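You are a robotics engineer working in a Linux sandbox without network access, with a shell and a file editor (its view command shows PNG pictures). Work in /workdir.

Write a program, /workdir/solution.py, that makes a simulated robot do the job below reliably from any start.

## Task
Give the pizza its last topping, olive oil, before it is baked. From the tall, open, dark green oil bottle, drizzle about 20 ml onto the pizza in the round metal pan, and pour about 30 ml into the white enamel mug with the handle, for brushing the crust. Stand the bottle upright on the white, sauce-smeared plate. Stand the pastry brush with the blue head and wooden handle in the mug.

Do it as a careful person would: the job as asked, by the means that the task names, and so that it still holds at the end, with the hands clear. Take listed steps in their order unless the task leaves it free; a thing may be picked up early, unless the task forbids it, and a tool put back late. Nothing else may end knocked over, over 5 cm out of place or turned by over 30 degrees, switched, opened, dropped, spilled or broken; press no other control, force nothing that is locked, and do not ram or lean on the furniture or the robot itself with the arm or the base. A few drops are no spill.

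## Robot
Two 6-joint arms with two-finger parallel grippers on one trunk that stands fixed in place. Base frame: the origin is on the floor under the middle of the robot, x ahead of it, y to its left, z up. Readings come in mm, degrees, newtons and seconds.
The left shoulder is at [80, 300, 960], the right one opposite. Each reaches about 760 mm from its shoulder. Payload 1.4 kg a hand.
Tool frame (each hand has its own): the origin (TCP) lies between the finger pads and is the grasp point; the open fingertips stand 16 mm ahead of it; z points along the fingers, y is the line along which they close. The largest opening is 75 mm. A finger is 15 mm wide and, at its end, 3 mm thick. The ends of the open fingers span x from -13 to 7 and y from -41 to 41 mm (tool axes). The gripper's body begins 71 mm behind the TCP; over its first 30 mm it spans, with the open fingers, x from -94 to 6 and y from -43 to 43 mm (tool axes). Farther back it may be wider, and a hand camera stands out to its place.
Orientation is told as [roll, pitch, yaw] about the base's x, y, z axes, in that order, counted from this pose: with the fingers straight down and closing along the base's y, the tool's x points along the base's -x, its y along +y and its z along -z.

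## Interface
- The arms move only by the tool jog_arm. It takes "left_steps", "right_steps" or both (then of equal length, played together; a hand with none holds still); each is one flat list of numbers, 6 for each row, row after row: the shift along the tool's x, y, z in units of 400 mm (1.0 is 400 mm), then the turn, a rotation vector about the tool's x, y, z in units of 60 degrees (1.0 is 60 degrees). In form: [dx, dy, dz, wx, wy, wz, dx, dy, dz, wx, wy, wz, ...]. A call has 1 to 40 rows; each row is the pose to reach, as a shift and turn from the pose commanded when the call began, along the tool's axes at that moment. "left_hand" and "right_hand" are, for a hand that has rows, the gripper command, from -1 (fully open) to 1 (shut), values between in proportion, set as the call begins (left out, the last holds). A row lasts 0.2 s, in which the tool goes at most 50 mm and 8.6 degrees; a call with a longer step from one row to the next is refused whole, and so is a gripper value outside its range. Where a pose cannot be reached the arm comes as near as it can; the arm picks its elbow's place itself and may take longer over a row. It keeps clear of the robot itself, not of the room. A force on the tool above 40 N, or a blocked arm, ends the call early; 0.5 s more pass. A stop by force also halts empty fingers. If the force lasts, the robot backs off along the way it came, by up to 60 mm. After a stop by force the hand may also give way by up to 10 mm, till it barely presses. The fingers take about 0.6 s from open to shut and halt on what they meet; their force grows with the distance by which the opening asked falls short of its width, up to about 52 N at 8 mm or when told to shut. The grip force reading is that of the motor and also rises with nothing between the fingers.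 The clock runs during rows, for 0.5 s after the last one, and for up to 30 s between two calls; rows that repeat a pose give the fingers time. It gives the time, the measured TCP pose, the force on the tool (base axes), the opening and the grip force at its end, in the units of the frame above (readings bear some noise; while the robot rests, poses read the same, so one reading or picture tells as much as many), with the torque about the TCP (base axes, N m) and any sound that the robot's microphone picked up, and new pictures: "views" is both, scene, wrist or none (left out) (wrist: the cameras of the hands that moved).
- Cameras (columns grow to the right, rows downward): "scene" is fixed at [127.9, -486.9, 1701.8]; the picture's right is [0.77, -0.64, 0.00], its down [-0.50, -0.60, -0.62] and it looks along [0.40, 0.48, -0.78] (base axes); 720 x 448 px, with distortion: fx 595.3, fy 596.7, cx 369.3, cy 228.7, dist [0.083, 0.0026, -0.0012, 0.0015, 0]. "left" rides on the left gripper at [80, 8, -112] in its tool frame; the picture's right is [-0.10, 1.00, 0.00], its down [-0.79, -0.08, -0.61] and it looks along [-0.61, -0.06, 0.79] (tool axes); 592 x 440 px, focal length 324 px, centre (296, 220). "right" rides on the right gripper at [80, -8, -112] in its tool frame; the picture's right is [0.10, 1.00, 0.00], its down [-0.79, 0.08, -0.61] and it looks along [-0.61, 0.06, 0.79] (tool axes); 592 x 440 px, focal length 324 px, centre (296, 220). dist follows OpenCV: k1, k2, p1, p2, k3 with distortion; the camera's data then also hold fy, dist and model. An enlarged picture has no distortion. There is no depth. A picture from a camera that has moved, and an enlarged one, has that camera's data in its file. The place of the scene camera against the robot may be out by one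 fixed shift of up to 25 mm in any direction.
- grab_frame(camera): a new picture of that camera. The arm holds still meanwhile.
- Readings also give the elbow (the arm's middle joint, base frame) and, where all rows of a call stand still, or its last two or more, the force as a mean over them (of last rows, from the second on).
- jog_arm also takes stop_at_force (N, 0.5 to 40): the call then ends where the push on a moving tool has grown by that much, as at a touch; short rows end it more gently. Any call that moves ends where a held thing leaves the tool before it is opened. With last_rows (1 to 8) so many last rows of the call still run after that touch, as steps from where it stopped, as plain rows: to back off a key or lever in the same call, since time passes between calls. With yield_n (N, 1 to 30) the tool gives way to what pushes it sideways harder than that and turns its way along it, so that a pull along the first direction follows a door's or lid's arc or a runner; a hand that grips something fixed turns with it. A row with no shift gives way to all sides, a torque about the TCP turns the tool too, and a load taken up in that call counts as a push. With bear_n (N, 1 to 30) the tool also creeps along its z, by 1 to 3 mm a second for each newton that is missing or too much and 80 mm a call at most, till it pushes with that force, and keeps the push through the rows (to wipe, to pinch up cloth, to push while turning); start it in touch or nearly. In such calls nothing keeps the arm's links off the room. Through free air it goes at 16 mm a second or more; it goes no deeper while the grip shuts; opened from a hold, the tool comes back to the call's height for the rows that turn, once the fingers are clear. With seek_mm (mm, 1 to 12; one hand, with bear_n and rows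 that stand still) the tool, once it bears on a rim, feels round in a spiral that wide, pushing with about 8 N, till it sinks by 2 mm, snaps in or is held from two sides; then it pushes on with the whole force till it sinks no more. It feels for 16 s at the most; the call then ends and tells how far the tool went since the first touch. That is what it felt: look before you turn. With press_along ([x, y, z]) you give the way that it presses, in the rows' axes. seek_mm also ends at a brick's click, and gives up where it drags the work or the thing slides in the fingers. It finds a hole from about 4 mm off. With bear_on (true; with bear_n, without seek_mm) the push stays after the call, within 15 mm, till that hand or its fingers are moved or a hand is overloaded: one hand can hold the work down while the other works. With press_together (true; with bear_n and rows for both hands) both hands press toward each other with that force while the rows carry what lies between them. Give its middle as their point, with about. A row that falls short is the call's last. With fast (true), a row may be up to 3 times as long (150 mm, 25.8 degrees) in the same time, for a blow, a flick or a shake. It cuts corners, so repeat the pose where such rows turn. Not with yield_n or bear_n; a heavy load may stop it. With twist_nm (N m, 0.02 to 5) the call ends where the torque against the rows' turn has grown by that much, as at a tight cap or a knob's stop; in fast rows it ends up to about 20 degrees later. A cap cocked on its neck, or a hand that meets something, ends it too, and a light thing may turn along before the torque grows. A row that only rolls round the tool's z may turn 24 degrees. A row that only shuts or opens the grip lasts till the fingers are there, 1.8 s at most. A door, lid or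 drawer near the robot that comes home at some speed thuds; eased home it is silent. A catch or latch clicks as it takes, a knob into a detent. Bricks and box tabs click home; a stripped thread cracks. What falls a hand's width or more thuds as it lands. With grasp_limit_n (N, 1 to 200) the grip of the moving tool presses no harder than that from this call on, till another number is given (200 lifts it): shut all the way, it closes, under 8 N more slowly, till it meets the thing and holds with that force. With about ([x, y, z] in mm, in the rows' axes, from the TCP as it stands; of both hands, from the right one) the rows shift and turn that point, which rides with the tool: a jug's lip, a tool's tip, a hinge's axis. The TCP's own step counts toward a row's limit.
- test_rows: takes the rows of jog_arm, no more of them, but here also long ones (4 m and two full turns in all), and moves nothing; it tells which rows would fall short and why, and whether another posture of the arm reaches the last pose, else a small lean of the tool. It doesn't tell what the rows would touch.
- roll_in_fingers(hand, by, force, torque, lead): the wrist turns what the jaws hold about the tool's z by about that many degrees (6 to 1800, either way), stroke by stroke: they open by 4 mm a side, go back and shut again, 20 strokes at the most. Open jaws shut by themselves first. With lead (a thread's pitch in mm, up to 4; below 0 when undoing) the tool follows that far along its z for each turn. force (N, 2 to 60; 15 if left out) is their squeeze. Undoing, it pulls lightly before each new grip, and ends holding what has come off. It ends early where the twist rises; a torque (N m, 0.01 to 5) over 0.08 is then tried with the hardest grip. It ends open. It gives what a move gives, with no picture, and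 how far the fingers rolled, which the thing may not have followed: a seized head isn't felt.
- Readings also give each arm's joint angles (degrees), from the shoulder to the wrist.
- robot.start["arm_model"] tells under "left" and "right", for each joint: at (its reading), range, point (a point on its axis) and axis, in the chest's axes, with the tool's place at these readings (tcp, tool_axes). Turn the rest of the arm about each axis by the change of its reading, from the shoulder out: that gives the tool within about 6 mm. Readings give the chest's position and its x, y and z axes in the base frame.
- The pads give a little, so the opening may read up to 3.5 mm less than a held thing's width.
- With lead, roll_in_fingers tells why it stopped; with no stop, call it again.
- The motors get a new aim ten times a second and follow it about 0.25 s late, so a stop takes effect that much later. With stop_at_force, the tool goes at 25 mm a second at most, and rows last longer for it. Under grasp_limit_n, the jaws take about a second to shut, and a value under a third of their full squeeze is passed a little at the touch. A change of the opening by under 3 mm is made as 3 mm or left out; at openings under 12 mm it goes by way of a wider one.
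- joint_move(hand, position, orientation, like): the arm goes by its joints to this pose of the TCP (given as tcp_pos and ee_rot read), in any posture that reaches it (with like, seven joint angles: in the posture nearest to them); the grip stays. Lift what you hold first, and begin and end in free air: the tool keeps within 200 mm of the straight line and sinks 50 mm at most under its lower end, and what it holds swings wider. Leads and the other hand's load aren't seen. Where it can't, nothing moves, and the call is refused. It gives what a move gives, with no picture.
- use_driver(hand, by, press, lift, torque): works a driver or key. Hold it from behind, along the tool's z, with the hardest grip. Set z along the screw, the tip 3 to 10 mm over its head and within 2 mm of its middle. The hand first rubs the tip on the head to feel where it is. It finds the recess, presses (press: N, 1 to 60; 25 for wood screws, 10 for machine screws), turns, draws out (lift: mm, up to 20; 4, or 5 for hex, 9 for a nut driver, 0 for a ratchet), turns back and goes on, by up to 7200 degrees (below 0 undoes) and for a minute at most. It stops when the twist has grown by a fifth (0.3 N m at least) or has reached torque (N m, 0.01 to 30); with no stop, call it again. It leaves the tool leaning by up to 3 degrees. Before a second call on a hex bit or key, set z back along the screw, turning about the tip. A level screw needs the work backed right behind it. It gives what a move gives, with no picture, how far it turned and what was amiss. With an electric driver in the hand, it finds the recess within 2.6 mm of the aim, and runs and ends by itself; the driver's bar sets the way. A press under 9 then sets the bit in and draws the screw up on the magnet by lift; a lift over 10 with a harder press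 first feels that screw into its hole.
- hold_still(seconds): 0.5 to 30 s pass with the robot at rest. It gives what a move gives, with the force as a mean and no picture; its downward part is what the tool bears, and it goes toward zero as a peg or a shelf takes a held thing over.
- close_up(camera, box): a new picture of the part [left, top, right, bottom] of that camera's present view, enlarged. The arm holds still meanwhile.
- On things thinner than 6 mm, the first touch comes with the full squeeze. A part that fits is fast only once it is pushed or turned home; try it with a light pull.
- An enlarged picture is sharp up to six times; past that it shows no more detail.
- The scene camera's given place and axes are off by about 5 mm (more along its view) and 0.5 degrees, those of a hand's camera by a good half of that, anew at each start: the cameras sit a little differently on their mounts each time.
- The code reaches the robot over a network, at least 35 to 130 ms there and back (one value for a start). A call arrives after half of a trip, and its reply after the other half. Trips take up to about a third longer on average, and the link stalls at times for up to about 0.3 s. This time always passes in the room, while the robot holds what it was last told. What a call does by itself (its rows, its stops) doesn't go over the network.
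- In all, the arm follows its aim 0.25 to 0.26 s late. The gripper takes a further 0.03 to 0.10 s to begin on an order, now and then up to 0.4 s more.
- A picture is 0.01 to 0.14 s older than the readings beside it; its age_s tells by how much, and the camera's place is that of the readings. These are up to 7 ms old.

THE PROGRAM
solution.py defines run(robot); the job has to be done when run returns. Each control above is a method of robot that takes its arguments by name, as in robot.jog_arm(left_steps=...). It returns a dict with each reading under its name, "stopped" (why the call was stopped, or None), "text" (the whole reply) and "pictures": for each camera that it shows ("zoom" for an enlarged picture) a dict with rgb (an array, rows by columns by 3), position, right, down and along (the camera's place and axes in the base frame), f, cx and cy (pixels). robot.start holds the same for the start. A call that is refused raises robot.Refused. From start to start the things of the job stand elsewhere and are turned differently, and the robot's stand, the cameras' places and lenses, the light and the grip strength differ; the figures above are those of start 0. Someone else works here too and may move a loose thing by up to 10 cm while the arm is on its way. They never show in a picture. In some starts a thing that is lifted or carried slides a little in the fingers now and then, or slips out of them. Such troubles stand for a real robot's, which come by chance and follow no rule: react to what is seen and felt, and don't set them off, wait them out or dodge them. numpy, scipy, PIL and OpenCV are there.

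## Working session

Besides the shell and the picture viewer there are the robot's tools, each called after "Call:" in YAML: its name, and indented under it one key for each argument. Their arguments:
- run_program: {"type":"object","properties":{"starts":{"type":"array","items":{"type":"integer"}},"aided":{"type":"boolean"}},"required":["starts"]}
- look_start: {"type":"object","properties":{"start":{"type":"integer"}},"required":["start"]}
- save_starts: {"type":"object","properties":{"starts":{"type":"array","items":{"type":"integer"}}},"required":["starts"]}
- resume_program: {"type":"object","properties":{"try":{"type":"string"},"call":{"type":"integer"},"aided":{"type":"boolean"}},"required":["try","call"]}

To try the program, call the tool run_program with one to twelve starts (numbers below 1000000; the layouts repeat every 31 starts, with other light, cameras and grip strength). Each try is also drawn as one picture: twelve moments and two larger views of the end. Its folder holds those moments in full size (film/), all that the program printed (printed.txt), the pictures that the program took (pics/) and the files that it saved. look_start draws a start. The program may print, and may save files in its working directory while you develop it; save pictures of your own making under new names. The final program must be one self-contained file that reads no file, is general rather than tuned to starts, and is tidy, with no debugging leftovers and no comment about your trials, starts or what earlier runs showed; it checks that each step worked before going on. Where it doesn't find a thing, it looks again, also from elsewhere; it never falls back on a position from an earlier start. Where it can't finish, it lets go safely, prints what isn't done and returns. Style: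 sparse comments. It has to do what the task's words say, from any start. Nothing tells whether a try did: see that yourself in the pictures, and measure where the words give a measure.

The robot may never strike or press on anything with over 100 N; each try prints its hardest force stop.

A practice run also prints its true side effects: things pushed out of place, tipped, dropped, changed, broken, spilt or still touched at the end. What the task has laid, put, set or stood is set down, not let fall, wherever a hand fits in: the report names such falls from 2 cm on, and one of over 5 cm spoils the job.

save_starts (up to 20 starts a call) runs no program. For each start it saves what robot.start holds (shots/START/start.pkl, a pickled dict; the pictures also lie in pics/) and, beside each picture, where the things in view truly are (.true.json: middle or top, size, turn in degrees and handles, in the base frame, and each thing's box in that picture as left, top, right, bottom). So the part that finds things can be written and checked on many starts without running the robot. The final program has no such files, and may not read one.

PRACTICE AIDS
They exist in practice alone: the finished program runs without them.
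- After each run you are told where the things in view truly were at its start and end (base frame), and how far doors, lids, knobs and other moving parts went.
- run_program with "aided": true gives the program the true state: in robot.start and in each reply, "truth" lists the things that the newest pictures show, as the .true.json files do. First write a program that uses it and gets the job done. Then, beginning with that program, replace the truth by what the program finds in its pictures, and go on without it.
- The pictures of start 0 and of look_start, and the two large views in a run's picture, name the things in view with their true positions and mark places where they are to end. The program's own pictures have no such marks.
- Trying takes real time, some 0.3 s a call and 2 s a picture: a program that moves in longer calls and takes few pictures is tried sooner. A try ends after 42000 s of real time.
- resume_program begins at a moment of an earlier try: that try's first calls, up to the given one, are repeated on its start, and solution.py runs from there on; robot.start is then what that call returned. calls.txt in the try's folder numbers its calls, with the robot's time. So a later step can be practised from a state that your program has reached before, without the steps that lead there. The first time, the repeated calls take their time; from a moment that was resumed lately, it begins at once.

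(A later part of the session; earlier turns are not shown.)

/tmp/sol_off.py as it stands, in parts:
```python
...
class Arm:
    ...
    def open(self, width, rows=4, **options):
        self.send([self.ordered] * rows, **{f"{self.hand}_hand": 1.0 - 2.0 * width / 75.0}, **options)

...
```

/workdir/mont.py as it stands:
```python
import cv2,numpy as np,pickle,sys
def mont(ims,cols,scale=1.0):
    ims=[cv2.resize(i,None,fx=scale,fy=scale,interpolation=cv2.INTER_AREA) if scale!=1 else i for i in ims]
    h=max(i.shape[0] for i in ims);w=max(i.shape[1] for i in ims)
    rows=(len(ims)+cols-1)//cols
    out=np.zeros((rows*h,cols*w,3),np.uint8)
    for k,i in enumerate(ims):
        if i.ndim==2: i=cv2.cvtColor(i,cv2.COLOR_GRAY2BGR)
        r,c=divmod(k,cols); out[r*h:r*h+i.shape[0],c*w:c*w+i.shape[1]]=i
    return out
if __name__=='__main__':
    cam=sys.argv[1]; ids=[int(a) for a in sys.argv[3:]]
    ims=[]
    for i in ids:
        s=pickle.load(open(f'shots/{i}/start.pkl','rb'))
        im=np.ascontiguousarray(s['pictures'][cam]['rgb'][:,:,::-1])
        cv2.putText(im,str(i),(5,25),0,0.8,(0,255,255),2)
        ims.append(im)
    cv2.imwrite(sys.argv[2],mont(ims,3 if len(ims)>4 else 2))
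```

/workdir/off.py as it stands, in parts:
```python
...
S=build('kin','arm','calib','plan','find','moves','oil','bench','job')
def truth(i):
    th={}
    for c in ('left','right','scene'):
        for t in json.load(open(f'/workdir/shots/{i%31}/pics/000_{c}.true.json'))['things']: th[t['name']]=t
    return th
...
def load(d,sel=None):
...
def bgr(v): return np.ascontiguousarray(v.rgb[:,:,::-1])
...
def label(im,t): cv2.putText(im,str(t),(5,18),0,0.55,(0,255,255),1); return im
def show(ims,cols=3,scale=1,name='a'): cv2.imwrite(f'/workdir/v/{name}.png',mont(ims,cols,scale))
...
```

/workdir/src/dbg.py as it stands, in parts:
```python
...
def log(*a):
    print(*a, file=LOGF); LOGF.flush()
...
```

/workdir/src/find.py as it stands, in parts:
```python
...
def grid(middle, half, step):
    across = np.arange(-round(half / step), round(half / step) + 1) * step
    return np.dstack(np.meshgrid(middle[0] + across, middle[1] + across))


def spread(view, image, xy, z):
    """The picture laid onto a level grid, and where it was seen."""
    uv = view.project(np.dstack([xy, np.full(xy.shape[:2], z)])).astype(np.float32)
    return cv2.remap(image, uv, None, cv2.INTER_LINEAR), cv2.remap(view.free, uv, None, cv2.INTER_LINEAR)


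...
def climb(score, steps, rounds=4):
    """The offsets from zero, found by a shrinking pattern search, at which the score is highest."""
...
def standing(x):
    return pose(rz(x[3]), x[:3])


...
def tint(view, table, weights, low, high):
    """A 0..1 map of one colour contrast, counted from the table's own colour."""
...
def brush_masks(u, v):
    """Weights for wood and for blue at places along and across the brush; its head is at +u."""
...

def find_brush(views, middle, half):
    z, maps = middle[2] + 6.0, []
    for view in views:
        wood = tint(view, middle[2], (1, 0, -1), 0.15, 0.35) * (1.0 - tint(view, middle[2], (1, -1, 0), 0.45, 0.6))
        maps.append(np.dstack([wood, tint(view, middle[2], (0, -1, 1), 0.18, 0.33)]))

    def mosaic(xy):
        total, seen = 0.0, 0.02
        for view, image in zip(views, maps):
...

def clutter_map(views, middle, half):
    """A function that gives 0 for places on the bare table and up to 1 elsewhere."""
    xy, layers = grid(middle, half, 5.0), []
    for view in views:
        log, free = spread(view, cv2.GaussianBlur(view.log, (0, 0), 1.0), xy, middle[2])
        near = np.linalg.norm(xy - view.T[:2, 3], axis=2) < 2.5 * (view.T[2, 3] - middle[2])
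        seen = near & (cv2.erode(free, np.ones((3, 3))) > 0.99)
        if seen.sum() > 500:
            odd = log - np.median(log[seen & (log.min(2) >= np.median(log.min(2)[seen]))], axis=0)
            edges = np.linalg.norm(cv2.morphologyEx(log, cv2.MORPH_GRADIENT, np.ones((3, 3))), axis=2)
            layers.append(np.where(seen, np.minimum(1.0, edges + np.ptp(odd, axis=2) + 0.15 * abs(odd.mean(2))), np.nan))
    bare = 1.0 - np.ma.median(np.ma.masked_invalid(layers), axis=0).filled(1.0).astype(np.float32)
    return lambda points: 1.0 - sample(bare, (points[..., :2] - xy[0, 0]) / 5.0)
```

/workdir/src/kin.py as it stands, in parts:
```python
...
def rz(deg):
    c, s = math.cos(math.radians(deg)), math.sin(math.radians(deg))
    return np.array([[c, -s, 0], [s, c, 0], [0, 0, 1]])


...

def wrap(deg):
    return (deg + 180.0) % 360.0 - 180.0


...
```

View /workdir/runs/011_start19/film.png

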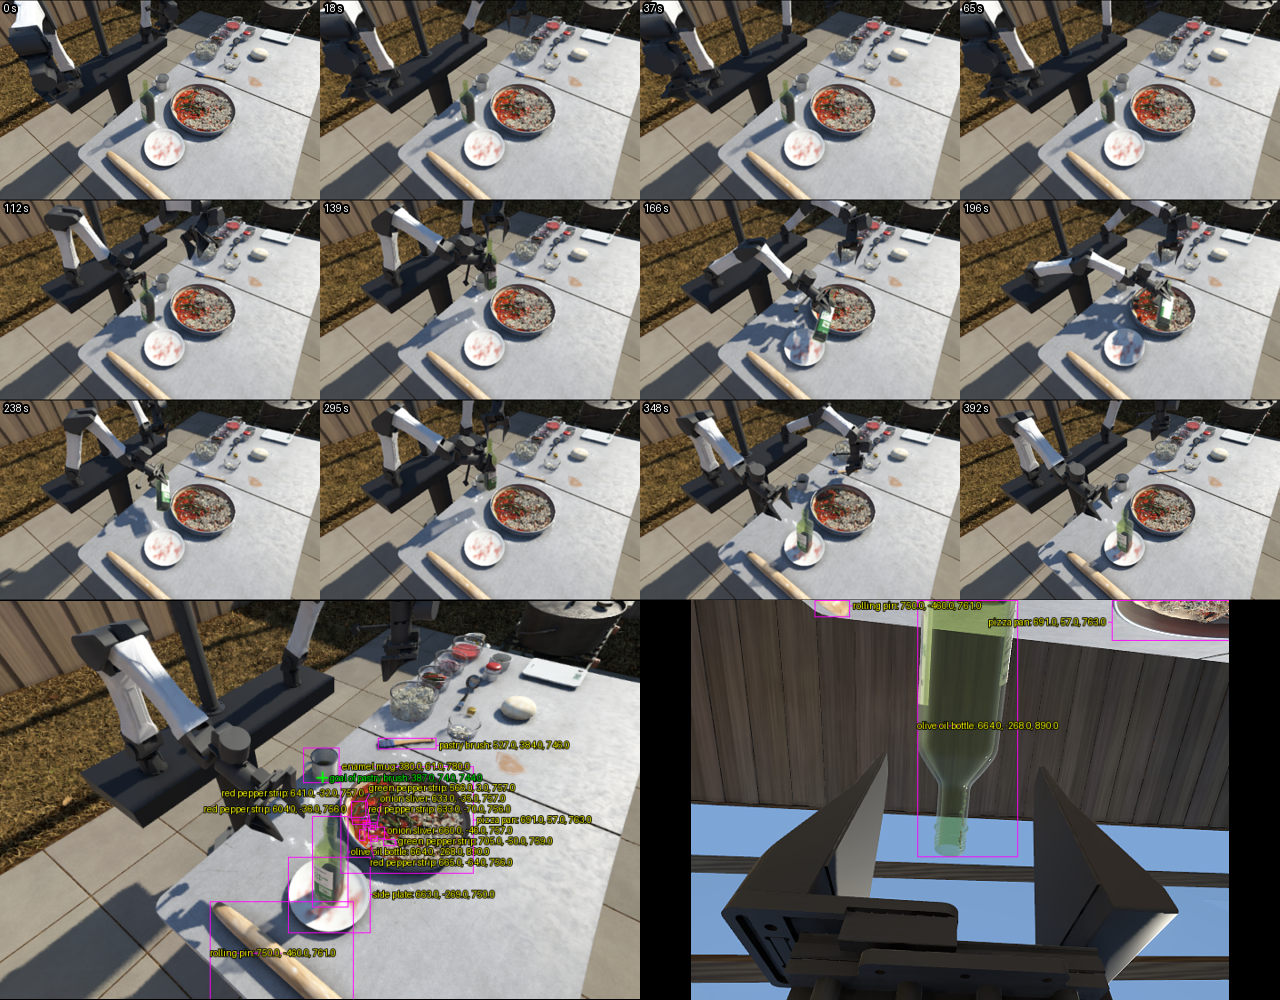

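View /workdir/v/a.png

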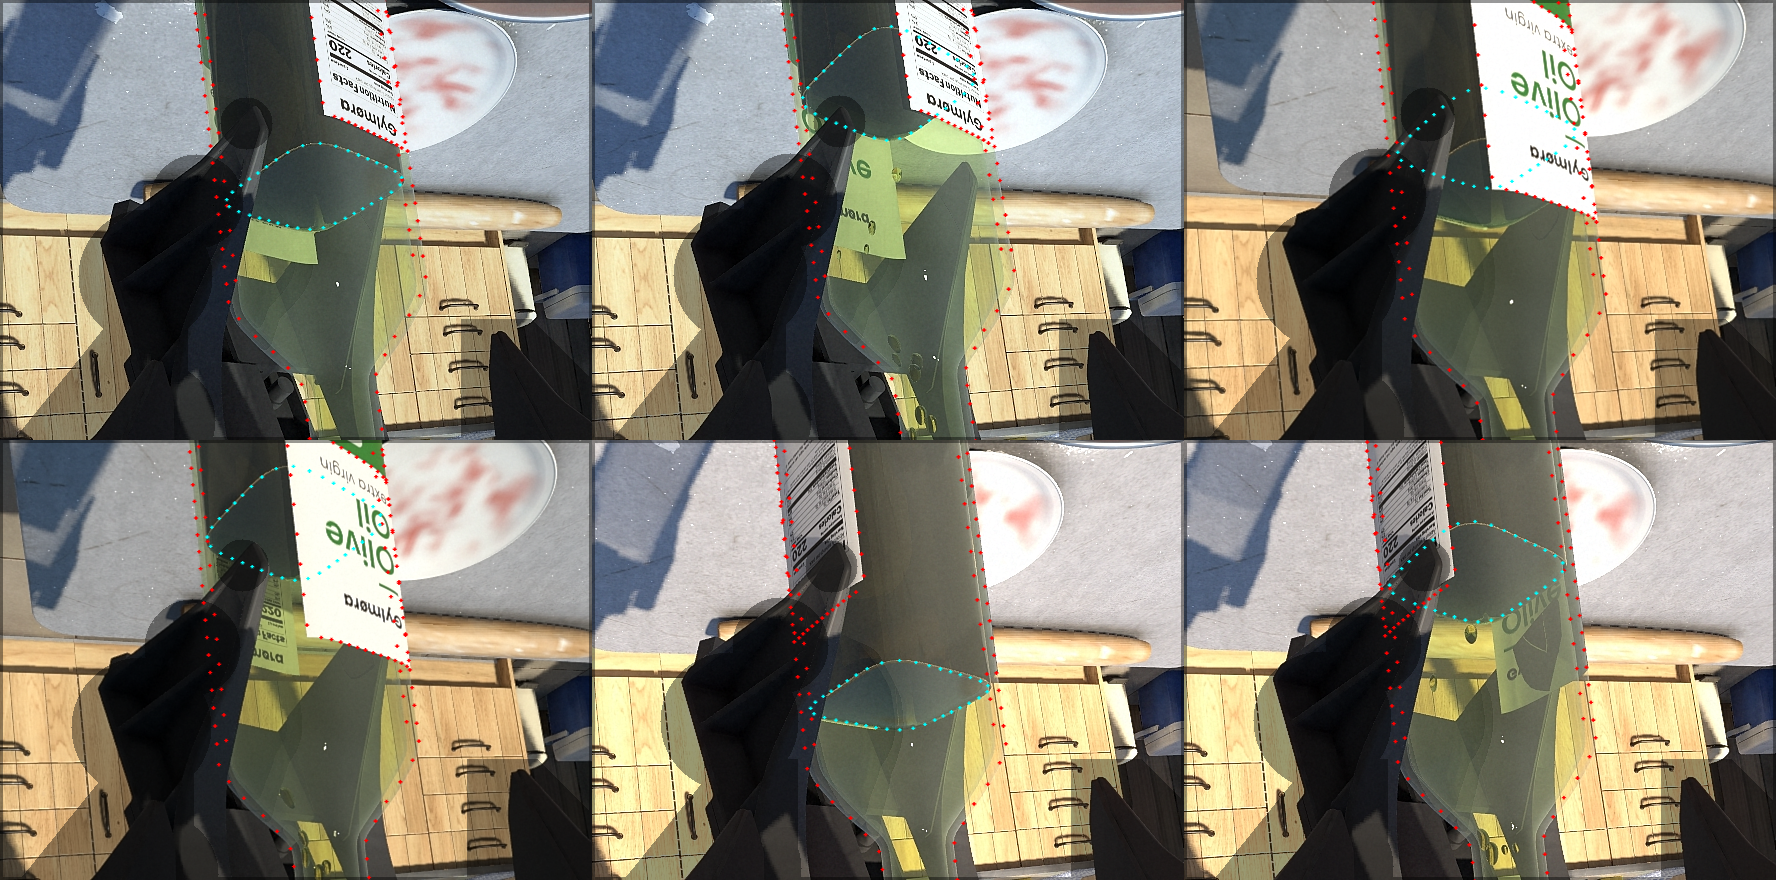

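```bash
cd /workdir; cat > t31.py <<'E'
from off import *
ims=[]
for st in sys.argv[1:]:
    rec,A,V=load(st)
    n=max(i for i,v in enumerate(V) if 'gauge' in v.by)
    L=[v for v in V[n+1:] if 'still_there' in v.by or 'locate' in v.by]
    print(st,[(v.n,v.arm.hand[0],v.by[1:3]) for v in L][:8])
    for v in L[1:5]: ims.append(label((bgr(v)*(0.6+0.4*v.free[...,None])).astype(np.uint8),f'{st} {v.n} {v.by[2]}'))
show(ims,4,0.75)
E
python t31.py 0 1 19; grep -n -A25 "recognise ('plate'" runs/011_start1/log.txt | tail -45
```

```text
0 [(147, 'l', ['still_there', 'hover']), (149, 'l', ['still_there', 'reach']), (150, 'l', ['locate', 'reach']), (151, 'l', ['still_there', 'reach']), (152, 'l', ['locate', 'reach']), (153, 'l', ['still_there', 'reach']), (154, 'l', ['locate', 'reach']), (155, 'l', ['still_there', 'reach'])]
1 [(161, 'l', ['still_there', 'hover']), (163, 'l', ['still_there', 'reach']), (164, 'l', ['still_there', 'reach']), (165, 'l', ['locate', 'pick_brush']), (166, 'l', ['still_there', 'reach']), (167, 'l', ['still_there', 'reach']), (168, 'l', ['locate', 'pick_brush']), (169, 'l', ['still_there', 'reach'])]
19 [(147, 'l', ['still_there', 'hover']), (149, 'l', ['still_there', 'reach']), (150, 'l', ['still_there', 'reach']), (151, 'l', ['locate', 'reach']), (152, 'l', ['still_there', 'reach']), (153, 'l', ['locate', 'reach']), (154, 'l', ['still_there', 'reach']), (155, 'l', ['locate', 'reach'])]
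19-recognise ('brush', array([605.5, 459.8, 751.1, 161. ])) n18 t4.8
20-table 745.1198386508678 {'pan': array([737.1,  99. , 745. ,   0. ]), 'plate': array([ 702.5, -222.9,  745.3,    0. ]), 'mug': array([480.3,  79. , 745. ,   0. ]), 'bottle': array([453.1, -57.6, 745.1, 105. ]), 'brush': array([605.5, 459.8, 751.1, 161. ])}
21-watch ('left', True, array([  -4. ,    1.9,   98.9,   68. ,   39.5, -109.2])) n18 t5.4
22-fit_bottle (array([453.7, -56.8, 744.9, 102.8]), np.float64(0.41)) n20 t0.7
23-recognise ('bottle', array([453.7, -56.8, 744.9, 102.8])) n20 t0.7
24-glide ('right', 116.9, array([393.9, -70.1, 884.9]), array([-0.7, -0.4, -0. ])) n20 t2.7
25-settle ('right', 116.9, array([393.9, -70.1, 884.9]), array([-0.7, -0.4, -0. ]), array([ 0.1, -0.1,  0.2, -0.2,  0.3,  0.2])) n20 t0.0
26-fit_bottle (array([453.8, -59.9, 745.1, 101.8]), np.float64(0.45)) n22 t0.7
27-recognise ('bottle', array([453.8, -59.9, 745.1, 101.8])) n22 t0.7
28-glide ('right', 119.6, array([424.4, -65.6, 879.1]), array([ 0.1, -0.4,  1. ])) n22 t2.0
29-settle ('right', 119.6, array([424.4, -65.6, 879.1]), array([ 0.1, -0.4,  1. ]), array([-0. , -0.3, -0.1,  0.4,  0.1,  0.3])) n22 t0.0
30-fit_bottle (array([453.7, -59.4, 746.1, 100.7]), np.float64(0.41)) n24 t0.6
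31-recognise ('bottle', array([453.7, -59.4, 746.1, 100.7])) n24 t0.6
32-glide ('right', 122.1, array([453.1, -58.1, 881.3]), array([ 0.6, -1.3, -0.1])) n24 t1.7
33-settle ('right', 122.1, array([453.1, -58.1, 881.3]), array([ 0.6, -1.3, -0.1]), array([-0.2,  0. ,  0. ,  0.1,  0. ,  0.2])) n24 t0.0
34-open ('right', 124.2, 62.0, array([ 0.2, -1.2, -0.3])) n24 t2.5
35-glide ('right', 128.8, array([455.6, -58.1, 985.5]), array([-2. ,  0. , -3.8])) n24 t8.7
36-weigh 9.044066979891344 n24 t0.0
--
177:recognise ('plate', array([ 704.8, -225.8,  745.8,    0. ])) n162 t0.1
178-glide ('right', 346.8, array([ 701.8, -223.7,  904.1]), array([ 0.7,  0.8, -5.7])) n162 t12.5
179-settle ('right', 351.0, array([ 703.5, -222.8,  898.1]), array([-1. , -0.2,  0.2]), array([-0. , -0.2,  0. ,  0.4, -0.1,  0. ])) n162 t35.1
180-glide ('right', 352.0, array([ 701.1, -223.4,  889.9]), array([1.4, 0.4, 2.5])) n162 t12.3
181-glide ('right', 353.0, array([ 701.4, -223.3,  886.4]), array([1.2, 0.3, 1.9])) n162 t8.3
182-glide ('right', 354.1, array([ 701.9, -222.7,  886.1]), array([ 0.6, -0.2, -1.8])) n162 t5.9
183-glide ('right', 355.1, array([ 703. , -223.4,  885.8]), array([-0.5,  0.5, -5.5])) n162 t6.1
184-glide ('right', 356.2, array([ 704.3, -222.7,  885.6]), array([-1.8, -0.2, -9.2])) n162 t12.0
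185-glide ('right', 358.2, array([ 705.2, -222.3,  888. ]), array([-2.7, -0.6, -2.4])) n162 t15.5
186-settle ('right', 360.3, array([ 704.6, -223. ,  887.8]), array([-2. ,  0.1, -2.2]), array([-0. , -0.1,  0.3,  0.4, -0. ,  0.1])) n162 t21.4
187-open ('right', 361.9, 74.4, array([4.8, 1.1, 7.8])) n162 t12.6
188-watch ('left', True, array([ 31.6,  43.3,  53.9,  72.3, 102.5,  53.4])) n162 t67.4
189-find_brush (array([612.8, 461.3, 751.1, 161.2]), np.float64(0.41)) n164 t0.2
190-recognise ('brush', array([612.8, 461.3, 751.1, 161.2])) n164 t0.2
191-glide ('left', 382.7, array([591.1, 458.2, 805. ]), array([-0.7,  1. , -3.2])) n164 t11.8
192-settle ('left', 387.0, array([590.2, 459.5, 798.8]), array([ 0.2, -0.4,  3. ]), array([ 0.1, -0.5,  0.4, -0. ,  0.2, -0. ])) n164 t29.0
193-find_brush (array([613.8, 461.8, 751.1, 161. ]), np.float64(0.52)) n165 t0.3
194-recognise ('brush', array([613.8, 461.8, 751.1, 161. ])) n165 t0.3
195-open ('left', 388.9, 44.0, array([ 3. , -0.4,  6.2])) n165 t11.3
196-glide ('left', 390.8, array([597.7, 462.9, 769. ]), array([ 0.2, -0.2, -5.9])) n165 t10.1
197-glide ('left', 391.8, array([596.7, 463.1, 763.2]), array([ 1.2, -0.4, -4.1])) n165 t7.0
198-open ('left', 394.2, 0.0, array([-1.1, -1.4, -8.2])) n165 t19.7
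199-open ('left', 396.1, 75.2, array([-1.5, -2.4, -8.7])) n165 t15.4
200-watch ('left', True, array([-28.5,  33.8,  59.9,  67.1,  71.7,  53.8])) n165 t36.1
201-find_brush (array([617.6, 474.4, 751.1, 157. ]), np.float64(0.8)) n166 t0.4
202-recognise ('brush', array([617.6, 474.4, 751.1, 157. ])) n166 t0.4
```

View /workdir/v/a.png

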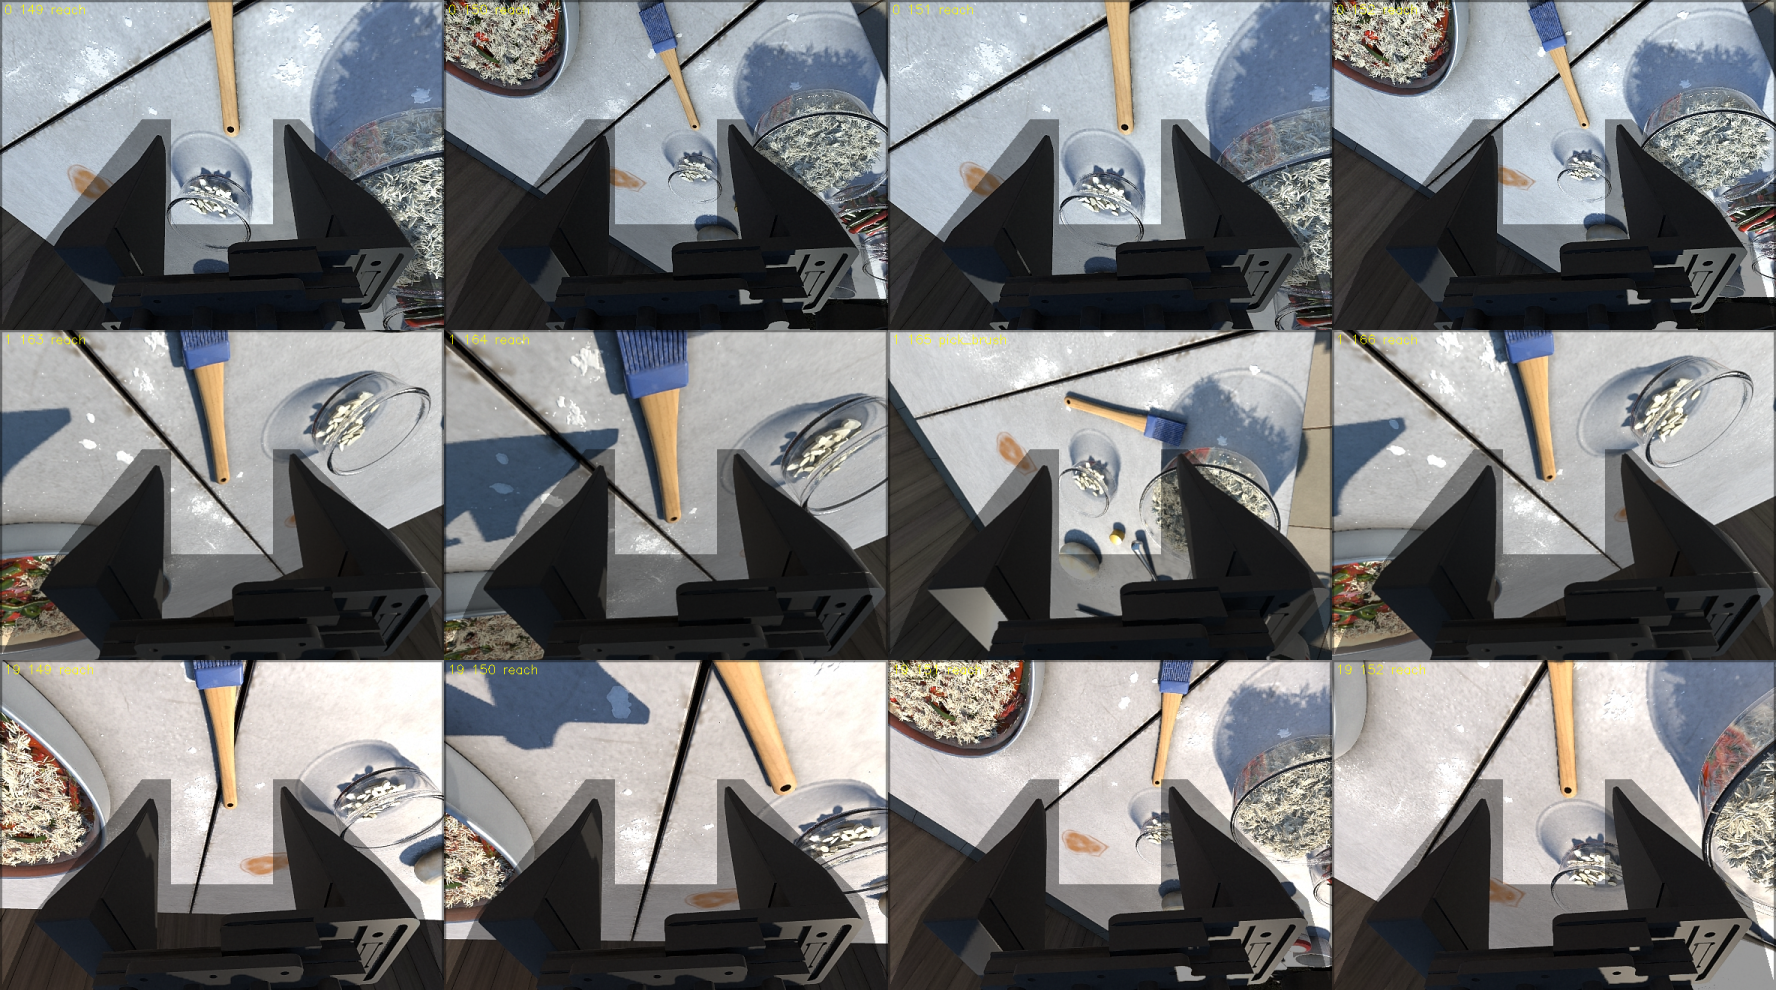

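```bash
cd /workdir; grep -n -A14 "recognise ('plate'" runs/011_start19/log.txt | tail -3;  tail -n +175 runs/011_start19/log.txt | head -24 | cut -c1-170; echo; tail -n +203 runs/011_start1/log.txt | cut -c1-170; python - <<'E'
from off import *
rec=pickle.load(open('runs/011_start19/rec.pkl','rb'))
last=None
for i,(n,k,r) in enumerate(rec['calls']):
    for t in (r.get('truth') or []):
        if isinstance(t,dict) and 'brush' in t['name']:
            p=np.round(t['centre']).tolist()
            if p!=last: print(i,n,r.get('clock'),p,t.get('yaw')); last=p
E
```

```text
175-find_brush (array([ 587.1,  357.5,  749. , -164.5]), np.float64(0.32)) n150 t0.2
176-recognise ('brush', array([ 587.1,  357.5,  749. , -164.5])) n150 t0.2
177-glide ('left', 348.1, array([567.2, 350.3, 798.6]), array([0.2, 1.7, 0.3])) n150 t6.3
find_brush (array([ 587.1,  357.5,  749. , -164.5]), np.float64(0.32)) n150 t0.2
recognise ('brush', array([ 587.1,  357.5,  749. , -164.5])) n150 t0.2
glide ('left', 348.1, array([567.2, 350.3, 798.6]), array([0.2, 1.7, 0.3])) n150 t6.3
settle ('left', 349.0, array([566.9, 351.7, 798.2]), array([0.5, 0.4, 0.7]), array([-0. , -0. ,  0. , -0. ,  0. ,  0.1])) n150 t2.9
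find_brush (array([609.6, 366.1, 749. ,   6. ]), np.float64(0.0)) n151 t0.2
recognise ('brush', None) n151 t0.2
watch ('left', True, array([-10.4,  30.2,  60.2,  74.1,  83.2,  41.3])) n151 t2.5
find_brush (array([ 512.3,  385.9,  749. , -135.5]), np.float64(0.51)) n152 t0.4
recognise ('brush', array([ 512.3,  385.9,  749. , -135.5])) n152 t0.4
find_brush (array([ 522.1,  396.5,  749. , -136. ]), np.float64(0.11)) n153 t0.3
recognise ('brush', None) n153 t0.3
watch ('left', True, array([-7. , 21.6, 70.8, 77. , 91.9, 15.9])) n153 t2.7
find_brush (array([ 510.4,  382.9,  749. , -136. ]), np.float64(0.8)) n154 t0.4
recognise ('brush', array([ 510.4,  382.9,  749. , -136. ])) n154 t0.4
find_brush (array([ 525.2,  399.7,  749. , -136. ]), np.float64(0.11)) n155 t0.2
recognise ('brush', None) n155 t0.2
watch ('left', True, array([-6.6, 21.1, 71.5, 76.8, 92. , 16.3])) n155 t2.7
find_brush (array([ 510.4,  382.9,  749. , -135.8]), np.float64(0.8)) n156 t0.3
recognise ('brush', array([ 510.4,  382.9,  749. , -135.8])) n156 t0.3
find_brush (array([ 522.9,  398.9,  749. , -135.8]), np.float64(0.11)) n157 t0.3
recognise ('brush', None) n157 t0.3
watch ('left', True, array([-6.6, 21.1, 71.5, 76.8, 92. , 16.3])) n157 t3.1
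find_brush (array([ 510.9,  382.9,  749. , -135.8]), np.float64(0.8)) n158 t0.2
recognise ('brush', array([ 510.9,  382.9,  749. , -135.8])) n158 t0.2

find_brush (array([622.2, 473.9, 751.1, 156.8]), np.float64(0.36)) n167 t0.3
recognise ('brush', array([622.2, 473.9, 751.1, 156.8])) n167 t0.3
glide ('left', 415.7, array([600.4, 473. , 804.1]), array([-0.6,  0.4, -2.4])) n167 t18.8
settle ('left', 419.8, array([598.9, 473.5, 798.7]), array([ 0.8, -0.1,  3.1]), array([ 0. , -0.7,  0.6, -0.5, -0.1,  0.1])) n167 t36.6
find_brush (array([623.3, 474.6, 751.1, 156.8]), np.float64(0.53)) n168 t0.2
recognise ('brush', array([623.3, 474.6, 751.1, 156.8])) n168 t0.2
open ('left', 421.8, 44.0, array([ 1.6, -0.2,  3.7])) n168 t18.0
glide ('left', 423.6, array([608.2, 478.1, 770.1]), array([-0.6, -1.3, -6.9])) n168 t19.1
glide ('left', 424.7, array([606.2, 477.4, 763.3]), array([ 1.3, -0.7, -4.2])) n168 t5.5
open ('left', 426.7, 0.0, array([-0.1, -0.1, -7. ])) n168 t19.3
open ('left', 428.7, 74.8, array([-4.9, -7.1, -9.1])) n168 t12.5
watch ('left', True, array([-29.3,  38.5,  52.2,  70.3,  71.4,  52.9])) n168 t58.0
find_brush (array([619.6, 478.5, 751.1, 155.2]), np.float64(0.8)) n169 t0.3
recognise ('brush', array([619.6, 478.5, 751.1, 155.2])) n169 t0.3
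find_brush (array([624.4, 477.6, 751.1, 155. ]), np.float64(0.35)) n170 t0.2
recognise ('brush', array([624.4, 477.6, 751.1, 155. ])) n170 t0.2
glide ('left', 449.2, array([603.9, 477.9, 806.2]), array([-1.9, -0.1, -4.5])) n170 t13.5
settle ('left', 453.5, array([601.3, 476.5, 801.4]), array([0.7, 1.3, 0.4]), array([-0.1, -0. ,  0.1, -0.3,  0.2,  0.2])) n170 t34.5
find_brush (array([625.5, 478.2, 751.1, 155. ]), np.float64(0.5)) n171 t0.2
recognise ('brush', array([625.5, 478.2, 751.1, 155. ])) n171 t0.2
open ('left', 455.5, 44.0, array([ 0.5,  1.4, -0.4])) n171 t21.6
glide ('left', 457.4, array([609.3, 479.9, 772.3]), array([ 0.6,  0.8, -9.1])) n171 t11.8
glide ('left', 458.4, array([609.1, 480.1, 765.2]), array([ 0.8,  0.6, -6.1])) n171 t11.3
open ('left', 460.6, 0.0, array([-0.1,  0.8, -7.1])) n171 t14.9
open ('left', 462.7, 75.2, array([-3.1, -3.4, -8.8])) n171 t10.1
watch ('left', True, array([-29.6,  39.8,  49.9,  71.3,  71.3,  52.7])) n171 t49.3
find_brush (array([621. , 481.9, 751.1, 155. ]), np.float64(0.81)) n172 t0.3
recognise ('brush', array([621. , 481.9, 751.1, 155. ])) n172 t0.3
find_brush (array([626. , 480.6, 751.1, 155. ]), np.float64(0.37)) n173 t0.3
recognise ('brush', array([626. , 480.6, 751.1, 155. ])) n173 t0.3
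glide ('left', 483.4, array([605.8, 481.7, 803.9]), array([-2.2, -0.9, -2.1])) n173 t34.5
settle ('left', 487.6, array([602.4, 480. , 797.6]), array([1.2, 0.9, 4.2]), array([-0.1, -0.6,  0.3, -0.3, -0.1, -0. ])) n173 t26.5
find_brush (array([627.7, 480.6, 751.1, 154.8]), np.float64(0.54)) n174 t0.3
recognise ('brush', array([627.7, 480.6, 751.1, 154.8])) n174 t0.3
open ('left', 489.6, 44.0, array([1.2, 0.5, 3.7])) n174 t12.1
glide ('left', 491.5, array([615. , 484.1, 776.6]), array([ -2.9,  -0.8, -13.4])) n174 t22.5
glide ('left', 492.5, array([611.5, 483.3, 764.9]), array([ 0.5,  0. , -5.8])) n174 t8.3
open ('left', 494.8, 0.0, array([-1.5, -0.1, -7.9])) n174 t16.1
open ('left', 496.6, 74.8, array([-3.2, -2.8, -9.1])) n174 t21.3
watch ('left', True, array([-29.7,  41. ,  48. ,  72.2,  71.3,  52.6])) n174 t64.0
find_brush (array([624.4, 486.8, 751.1, 153. ]), np.float64(0.79)) n175 t0.3
recognise ('brush', array([624.4, 486.8, 751.1, 153. ])) n175 t0.3
find_brush (array([629.1, 485.8, 751.1, 152.8]), np.float64(0.37)) n176 t0.2
recognise ('brush', array([629.1, 485.8, 751.1, 152.8])) n176 t0.2
glide ('left', 518.7, array([608.6, 487.4, 808.5]), array([-1.9, -0.5, -6.7])) n176 t2.7
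settle ('left', 522.8, array([608.5, 486.6, 805.9]), array([-1.9,  0.3, -4.1]), array([-0.1,  0. ,  0.7, -0.3, -0.2, -0.2])) n176 t5.3
find_brush (array([631.7, 486.4, 751.1, 152.5]), np.float64(0.47)) n177 t0.2
recognise ('brush', array([631.7, 486.4, 751.1, 152.5])) n177 t0.2
open ('left', 524.8, 44.0, array([-1.1,  0.6, -2.3])) n177 t2.0
0 jog_arm 1.8 [602.0, 355.0, 746.0] -165.0
338 jog_arm 348.1 [534.0, 380.0, 746.0] -139.0
339 jog_arm 349.0 [527.0, 384.0, 746.0] -136.0
```

```bash
cd /workdir; python - <<'E'
import re
s=open('src/find.py').read()
a=s.index('def find_brush'); b=s.index('def clutter_map')
new='''def find_brush(views, middle, half, near=None):
    """The pose of a lying brush and its score. If it is known to lie near a pose, a part of it will do."""
    z, maps = middle[2] + 6.0, []
    for view in views:
        wood = tint(view, middle[2], (1, 0, -1), 0.15, 0.35) * (1.0 - tint(view, middle[2], (1, -1, 0), 0.45, 0.6))
        maps.append(np.dstack([wood, tint(view, middle[2], (0, -1, 1), 0.18, 0.33)]) - 0.5)

    def mosaic(xy):
        total, seen = 0.0, 0.02
        for view, image in zip(views, maps):
            value, free = spread(view, image, xy, z)
            weight = free * (400.0 / np.linalg.norm(np.dstack([xy, np.full(free.shape, z)]) - view.T[:3, 3], axis=2)) ** 2
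            total, seen = total + value * weight[..., None], seen + weight
        return (total / seen[..., None]).astype(np.float32), seen > 0.1

    xy, best = grid(middle, half + 110.0, 4.0), (-1.0, middle[:2], 0.0)
    image, kernel = mosaic(xy)[0], grid((0.0, 0.0), 120.0, 4.0)
    for yaw in np.arange(0.0, 360.0, 6.0) if near is None else heading_of(near[:, 0]) + np.arange(-12.0, 13.0, 6.0):
        masks = brush_masks(*(kernel @ rz(yaw)[:2, :2]).transpose(2, 0, 1))
        wood, blue = (cv2.filter2D(image[..., k].copy(), -1, masks[k], borderType=cv2.BORDER_CONSTANT) for k in (0, 1))
        score = np.maximum(wood, 0.0) * (0.4 + np.maximum(blue, 0.0)) * (abs(xy - middle[:2]).max(2) <= half)
        if score.max() > best[0]:
            best = (score.max(), xy.reshape(-1, 2)[score.argmax()], yaw)
    B, xy = standing([*best[1], z, best[2]]), grid(best[1], 135.0, 1.5)
    image, seen = mosaic(xy)
    moved = lambda x: B @ standing([x[0], x[1], 0.0, x[2]])
    masks_at = lambda C: np.dstack(brush_masks(*((xy - C[:2, 3]) @ C[:2, :2]).transpose(2, 0, 1)))
    x, score = climb(lambda x: (image * masks_at(moved(x))).sum(), [3.0, 2.0, 2.0])
    in_view = 0.5 * abs(masks_at(moved(x)))[seen].sum()
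    return moved(x), score / max(in_view, 1.7 if near is None else 0.6)


'''
s=s[:a]+new+s[b:]
open('src/find.py','w').write(s)
s=open('src/kin.py').read()
s=s.replace('''def wrap(deg):
    return (deg + 180.0) % 360.0 - 180.0
''','''def heading_of(v):
    return math.degrees(math.atan2(v[1], v[0]))
''')
open('src/kin.py','w').write(s)
E
grep -n "wrap(" src/{kin,arm,calib,plan,find,moves,oil,bench,job}.py; grep -n "math.degrees(math.atan2" src/{calib,plan,find,moves,oil,bench,job}.py
cat > t32.py <<'E'
from off import *
for d in sorted(glob.glob('runs/00[89]*')+glob.glob('runs/011*')):
    rec,A,V=load(d); st=rec['start']; t=truth(st)['pastry brush']
    sv=[v for v in V if 'round_of_views' in v.by][:18] or V[:18]
    z=None
    for l in open(d+'/log.txt'):
        if l.startswith('table'): z=float(l.split()[1])
    z=z or 741
    K,s=S.find_brush(sv,np.array([560,100,z]),620)
    print(d,z,K[:2,3],round(S.heading_of(K[:,0]),1),'%.2f'%s,'true',t['centre'],t['yaw'])
    if '011' in d:
        n=max(i for i,v in enumerate(V) if 'gauge' in v.by)
        for v in [v for v in V[n+1:] if v.by[2] in('reach','pick_brush')][:7]:
            near='still_there' in v.by
            C,s=S.find_brush([v],np.r_[K[:2,3],z],12 if near else 140,K if near else None)
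            tr=[x for x in v.truth if 'brush' in x['name']]
            print('   ',v.n,near,C[:2,3],round(S.heading_of(C[:,0]),1),'%.2f'%s,tr and (tr[0]['centre'],tr[0]['yaw']))
            if s>.4: K=C
E
python t32.py
```

```text
src/moves.py:77:    ahead = math.degrees(math.atan2(outward[1], outward[0]))
src/moves.py:115:    ahead = math.degrees(math.atan2(out[1], out[0]))
src/bench.py:138:            sides = [math.degrees(math.atan2(ahead[1], ahead[0])) + turn for turn in (-75.0, 75.0)]Traceback (most recent call last):
  File "/workdir/t32.py", line 3, in <module>
    rec,A,V=load(d); st=rec['start']; t=truth(st)['pastry brush']
            ~~~~^^^
  File "/workdir/off.py", line 25, in load
    rec=pickle.load(open(d+'/rec.pkl','rb')); A=arms_of(rec)
                    ~~~~^^^^^^^^^^^^^^^^^^^
FileNotFoundError: [Errno 2] No such file or directory: 'runs/008_start0/rec.pkl'
```

```bash
cd /workdir; ls runs/*/rec.pkl; sed -i "s#glob.glob('runs/00\[89\]\*')+glob.glob('runs/011\*')#[os.path.dirname(p) for p in glob.glob('runs/01*/rec.pkl')+glob.glob('runs/009*/rec.pkl')]#" t32.py; python t32.py
```

```text
runs/009_start24/rec.pkl
runs/009_start26/rec.pkl
runs/009_start9/rec.pkl
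runs/010_start0/rec.pkl
runs/010_start1/rec.pkl
runs/010_start19/rec.pkl
runs/011_start0/rec.pkl
runs/011_start1/rec.pkl
runs/011_start19/rec.pkl
runs/009_start24 741 [483.4 423.4] 78.8 0.58 true [505.0, 421.0, 746.0] 78.0
runs/009_start26 741 [251.2 580.6] -126.5 0.59 true [258.0, 585.0, 746.0] -129.0
runs/009_start9 741 [527.  348.9] 172.0 0.65 true [541.0, 353.0, 746.0] 170.0
runs/010_start0 741 [553.1 362.4] -112.8 0.66 true [547.0, 371.0, 746.0] -113.0
runs/010_start1 741 [609.8 461.8] 161.0 0.75 true [607.0, 471.0, 746.0] 161.0
runs/010_start19 741 [580.3 356.4] -164.0 0.59 true [602.0, 355.0, 746.0] -165.0
runs/011_start0 741.1066920955128 [555.6 361.3] -113.0 0.72 true [547.0, 371.0, 746.0] -113.0
    149 True [564.6 367.7] -112.8 0.95 ([547.0, 371.0, 746.0], -113.0)
    150 False [558.5 360.1] -113.0 0.90 ([547.0, 371.0, 746.0], -113.0)
    151 True [565.1 368.2] -113.0 0.95 ([547.0, 371.0, 746.0], -113.0)
    152 False [558.2 360.2] -113.0 0.90 ([547.0, 371.0, 746.0], -113.0)
    153 True [565.  368.2] -113.0 0.95 ([547.0, 371.0, 746.0], -113.0)
    154 False [558.3 360. ] -113.0 0.90 ([547.0, 371.0, 746.0], -113.0)
    155 True [565.2 367.6] -112.5 0.95 ([547.0, 371.0, 746.0], -113.0)
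runs/011_start1 745.1198386508678 [605.5 459.8] 161.0 0.75 true [607.0, 471.0, 746.0] 161.0
    163 True [612.1 461.6] 161.0 0.90 ([607.0, 471.0, 746.0], 161.0)
    164 True [613.5 462.1] 161.0 0.90 ([607.0, 471.0, 746.0], 161.0)
    165 False [617.6 474.4] 157.0 0.87 ([615.0, 486.0, 746.0], 157.0)
    166 True [622.  474.2] 156.5 0.91 ([615.0, 486.0, 746.0], 157.0)
    167 True [623.  474.6] 156.8 0.90 ([615.0, 486.0, 746.0], 157.0)
    168 False [619.7 478.5] 155.2 0.88 ([617.0, 489.0, 746.0], 155.0)
    169 True [623.9 477.9] 154.8 0.91 ([617.0, 489.0, 746.0], 155.0)
runs/011_start19 743.0299847633758 [583.4 353.9] -164.2 0.69 true [602.0, 355.0, 746.0] -165.0
    149 True [586.7 357.5] -164.5 0.88 ([602.0, 355.0, 746.0], -165.0)
    150 True [560.6 359.3] -173.8 0.08 ([527.0, 384.0, 746.0], -136.0)
    151 False [512.1 385.7] -135.2 0.74 ([527.0, 384.0, 746.0], -136.0)
    152 True [516.9 391.5] -136.0 0.95 ([527.0, 384.0, 746.0], -136.0)
    153 False [510.6 382.7] -135.8 0.88 ([527.0, 384.0, 746.0], -136.0)
    154 True [516.5 390.9] -135.8 0.96 ([527.0, 384.0, 746.0], -136.0)
    155 False [510.5 383. ] -135.8 0.88 ([527.0, 384.0, 746.0], -136.0)
```

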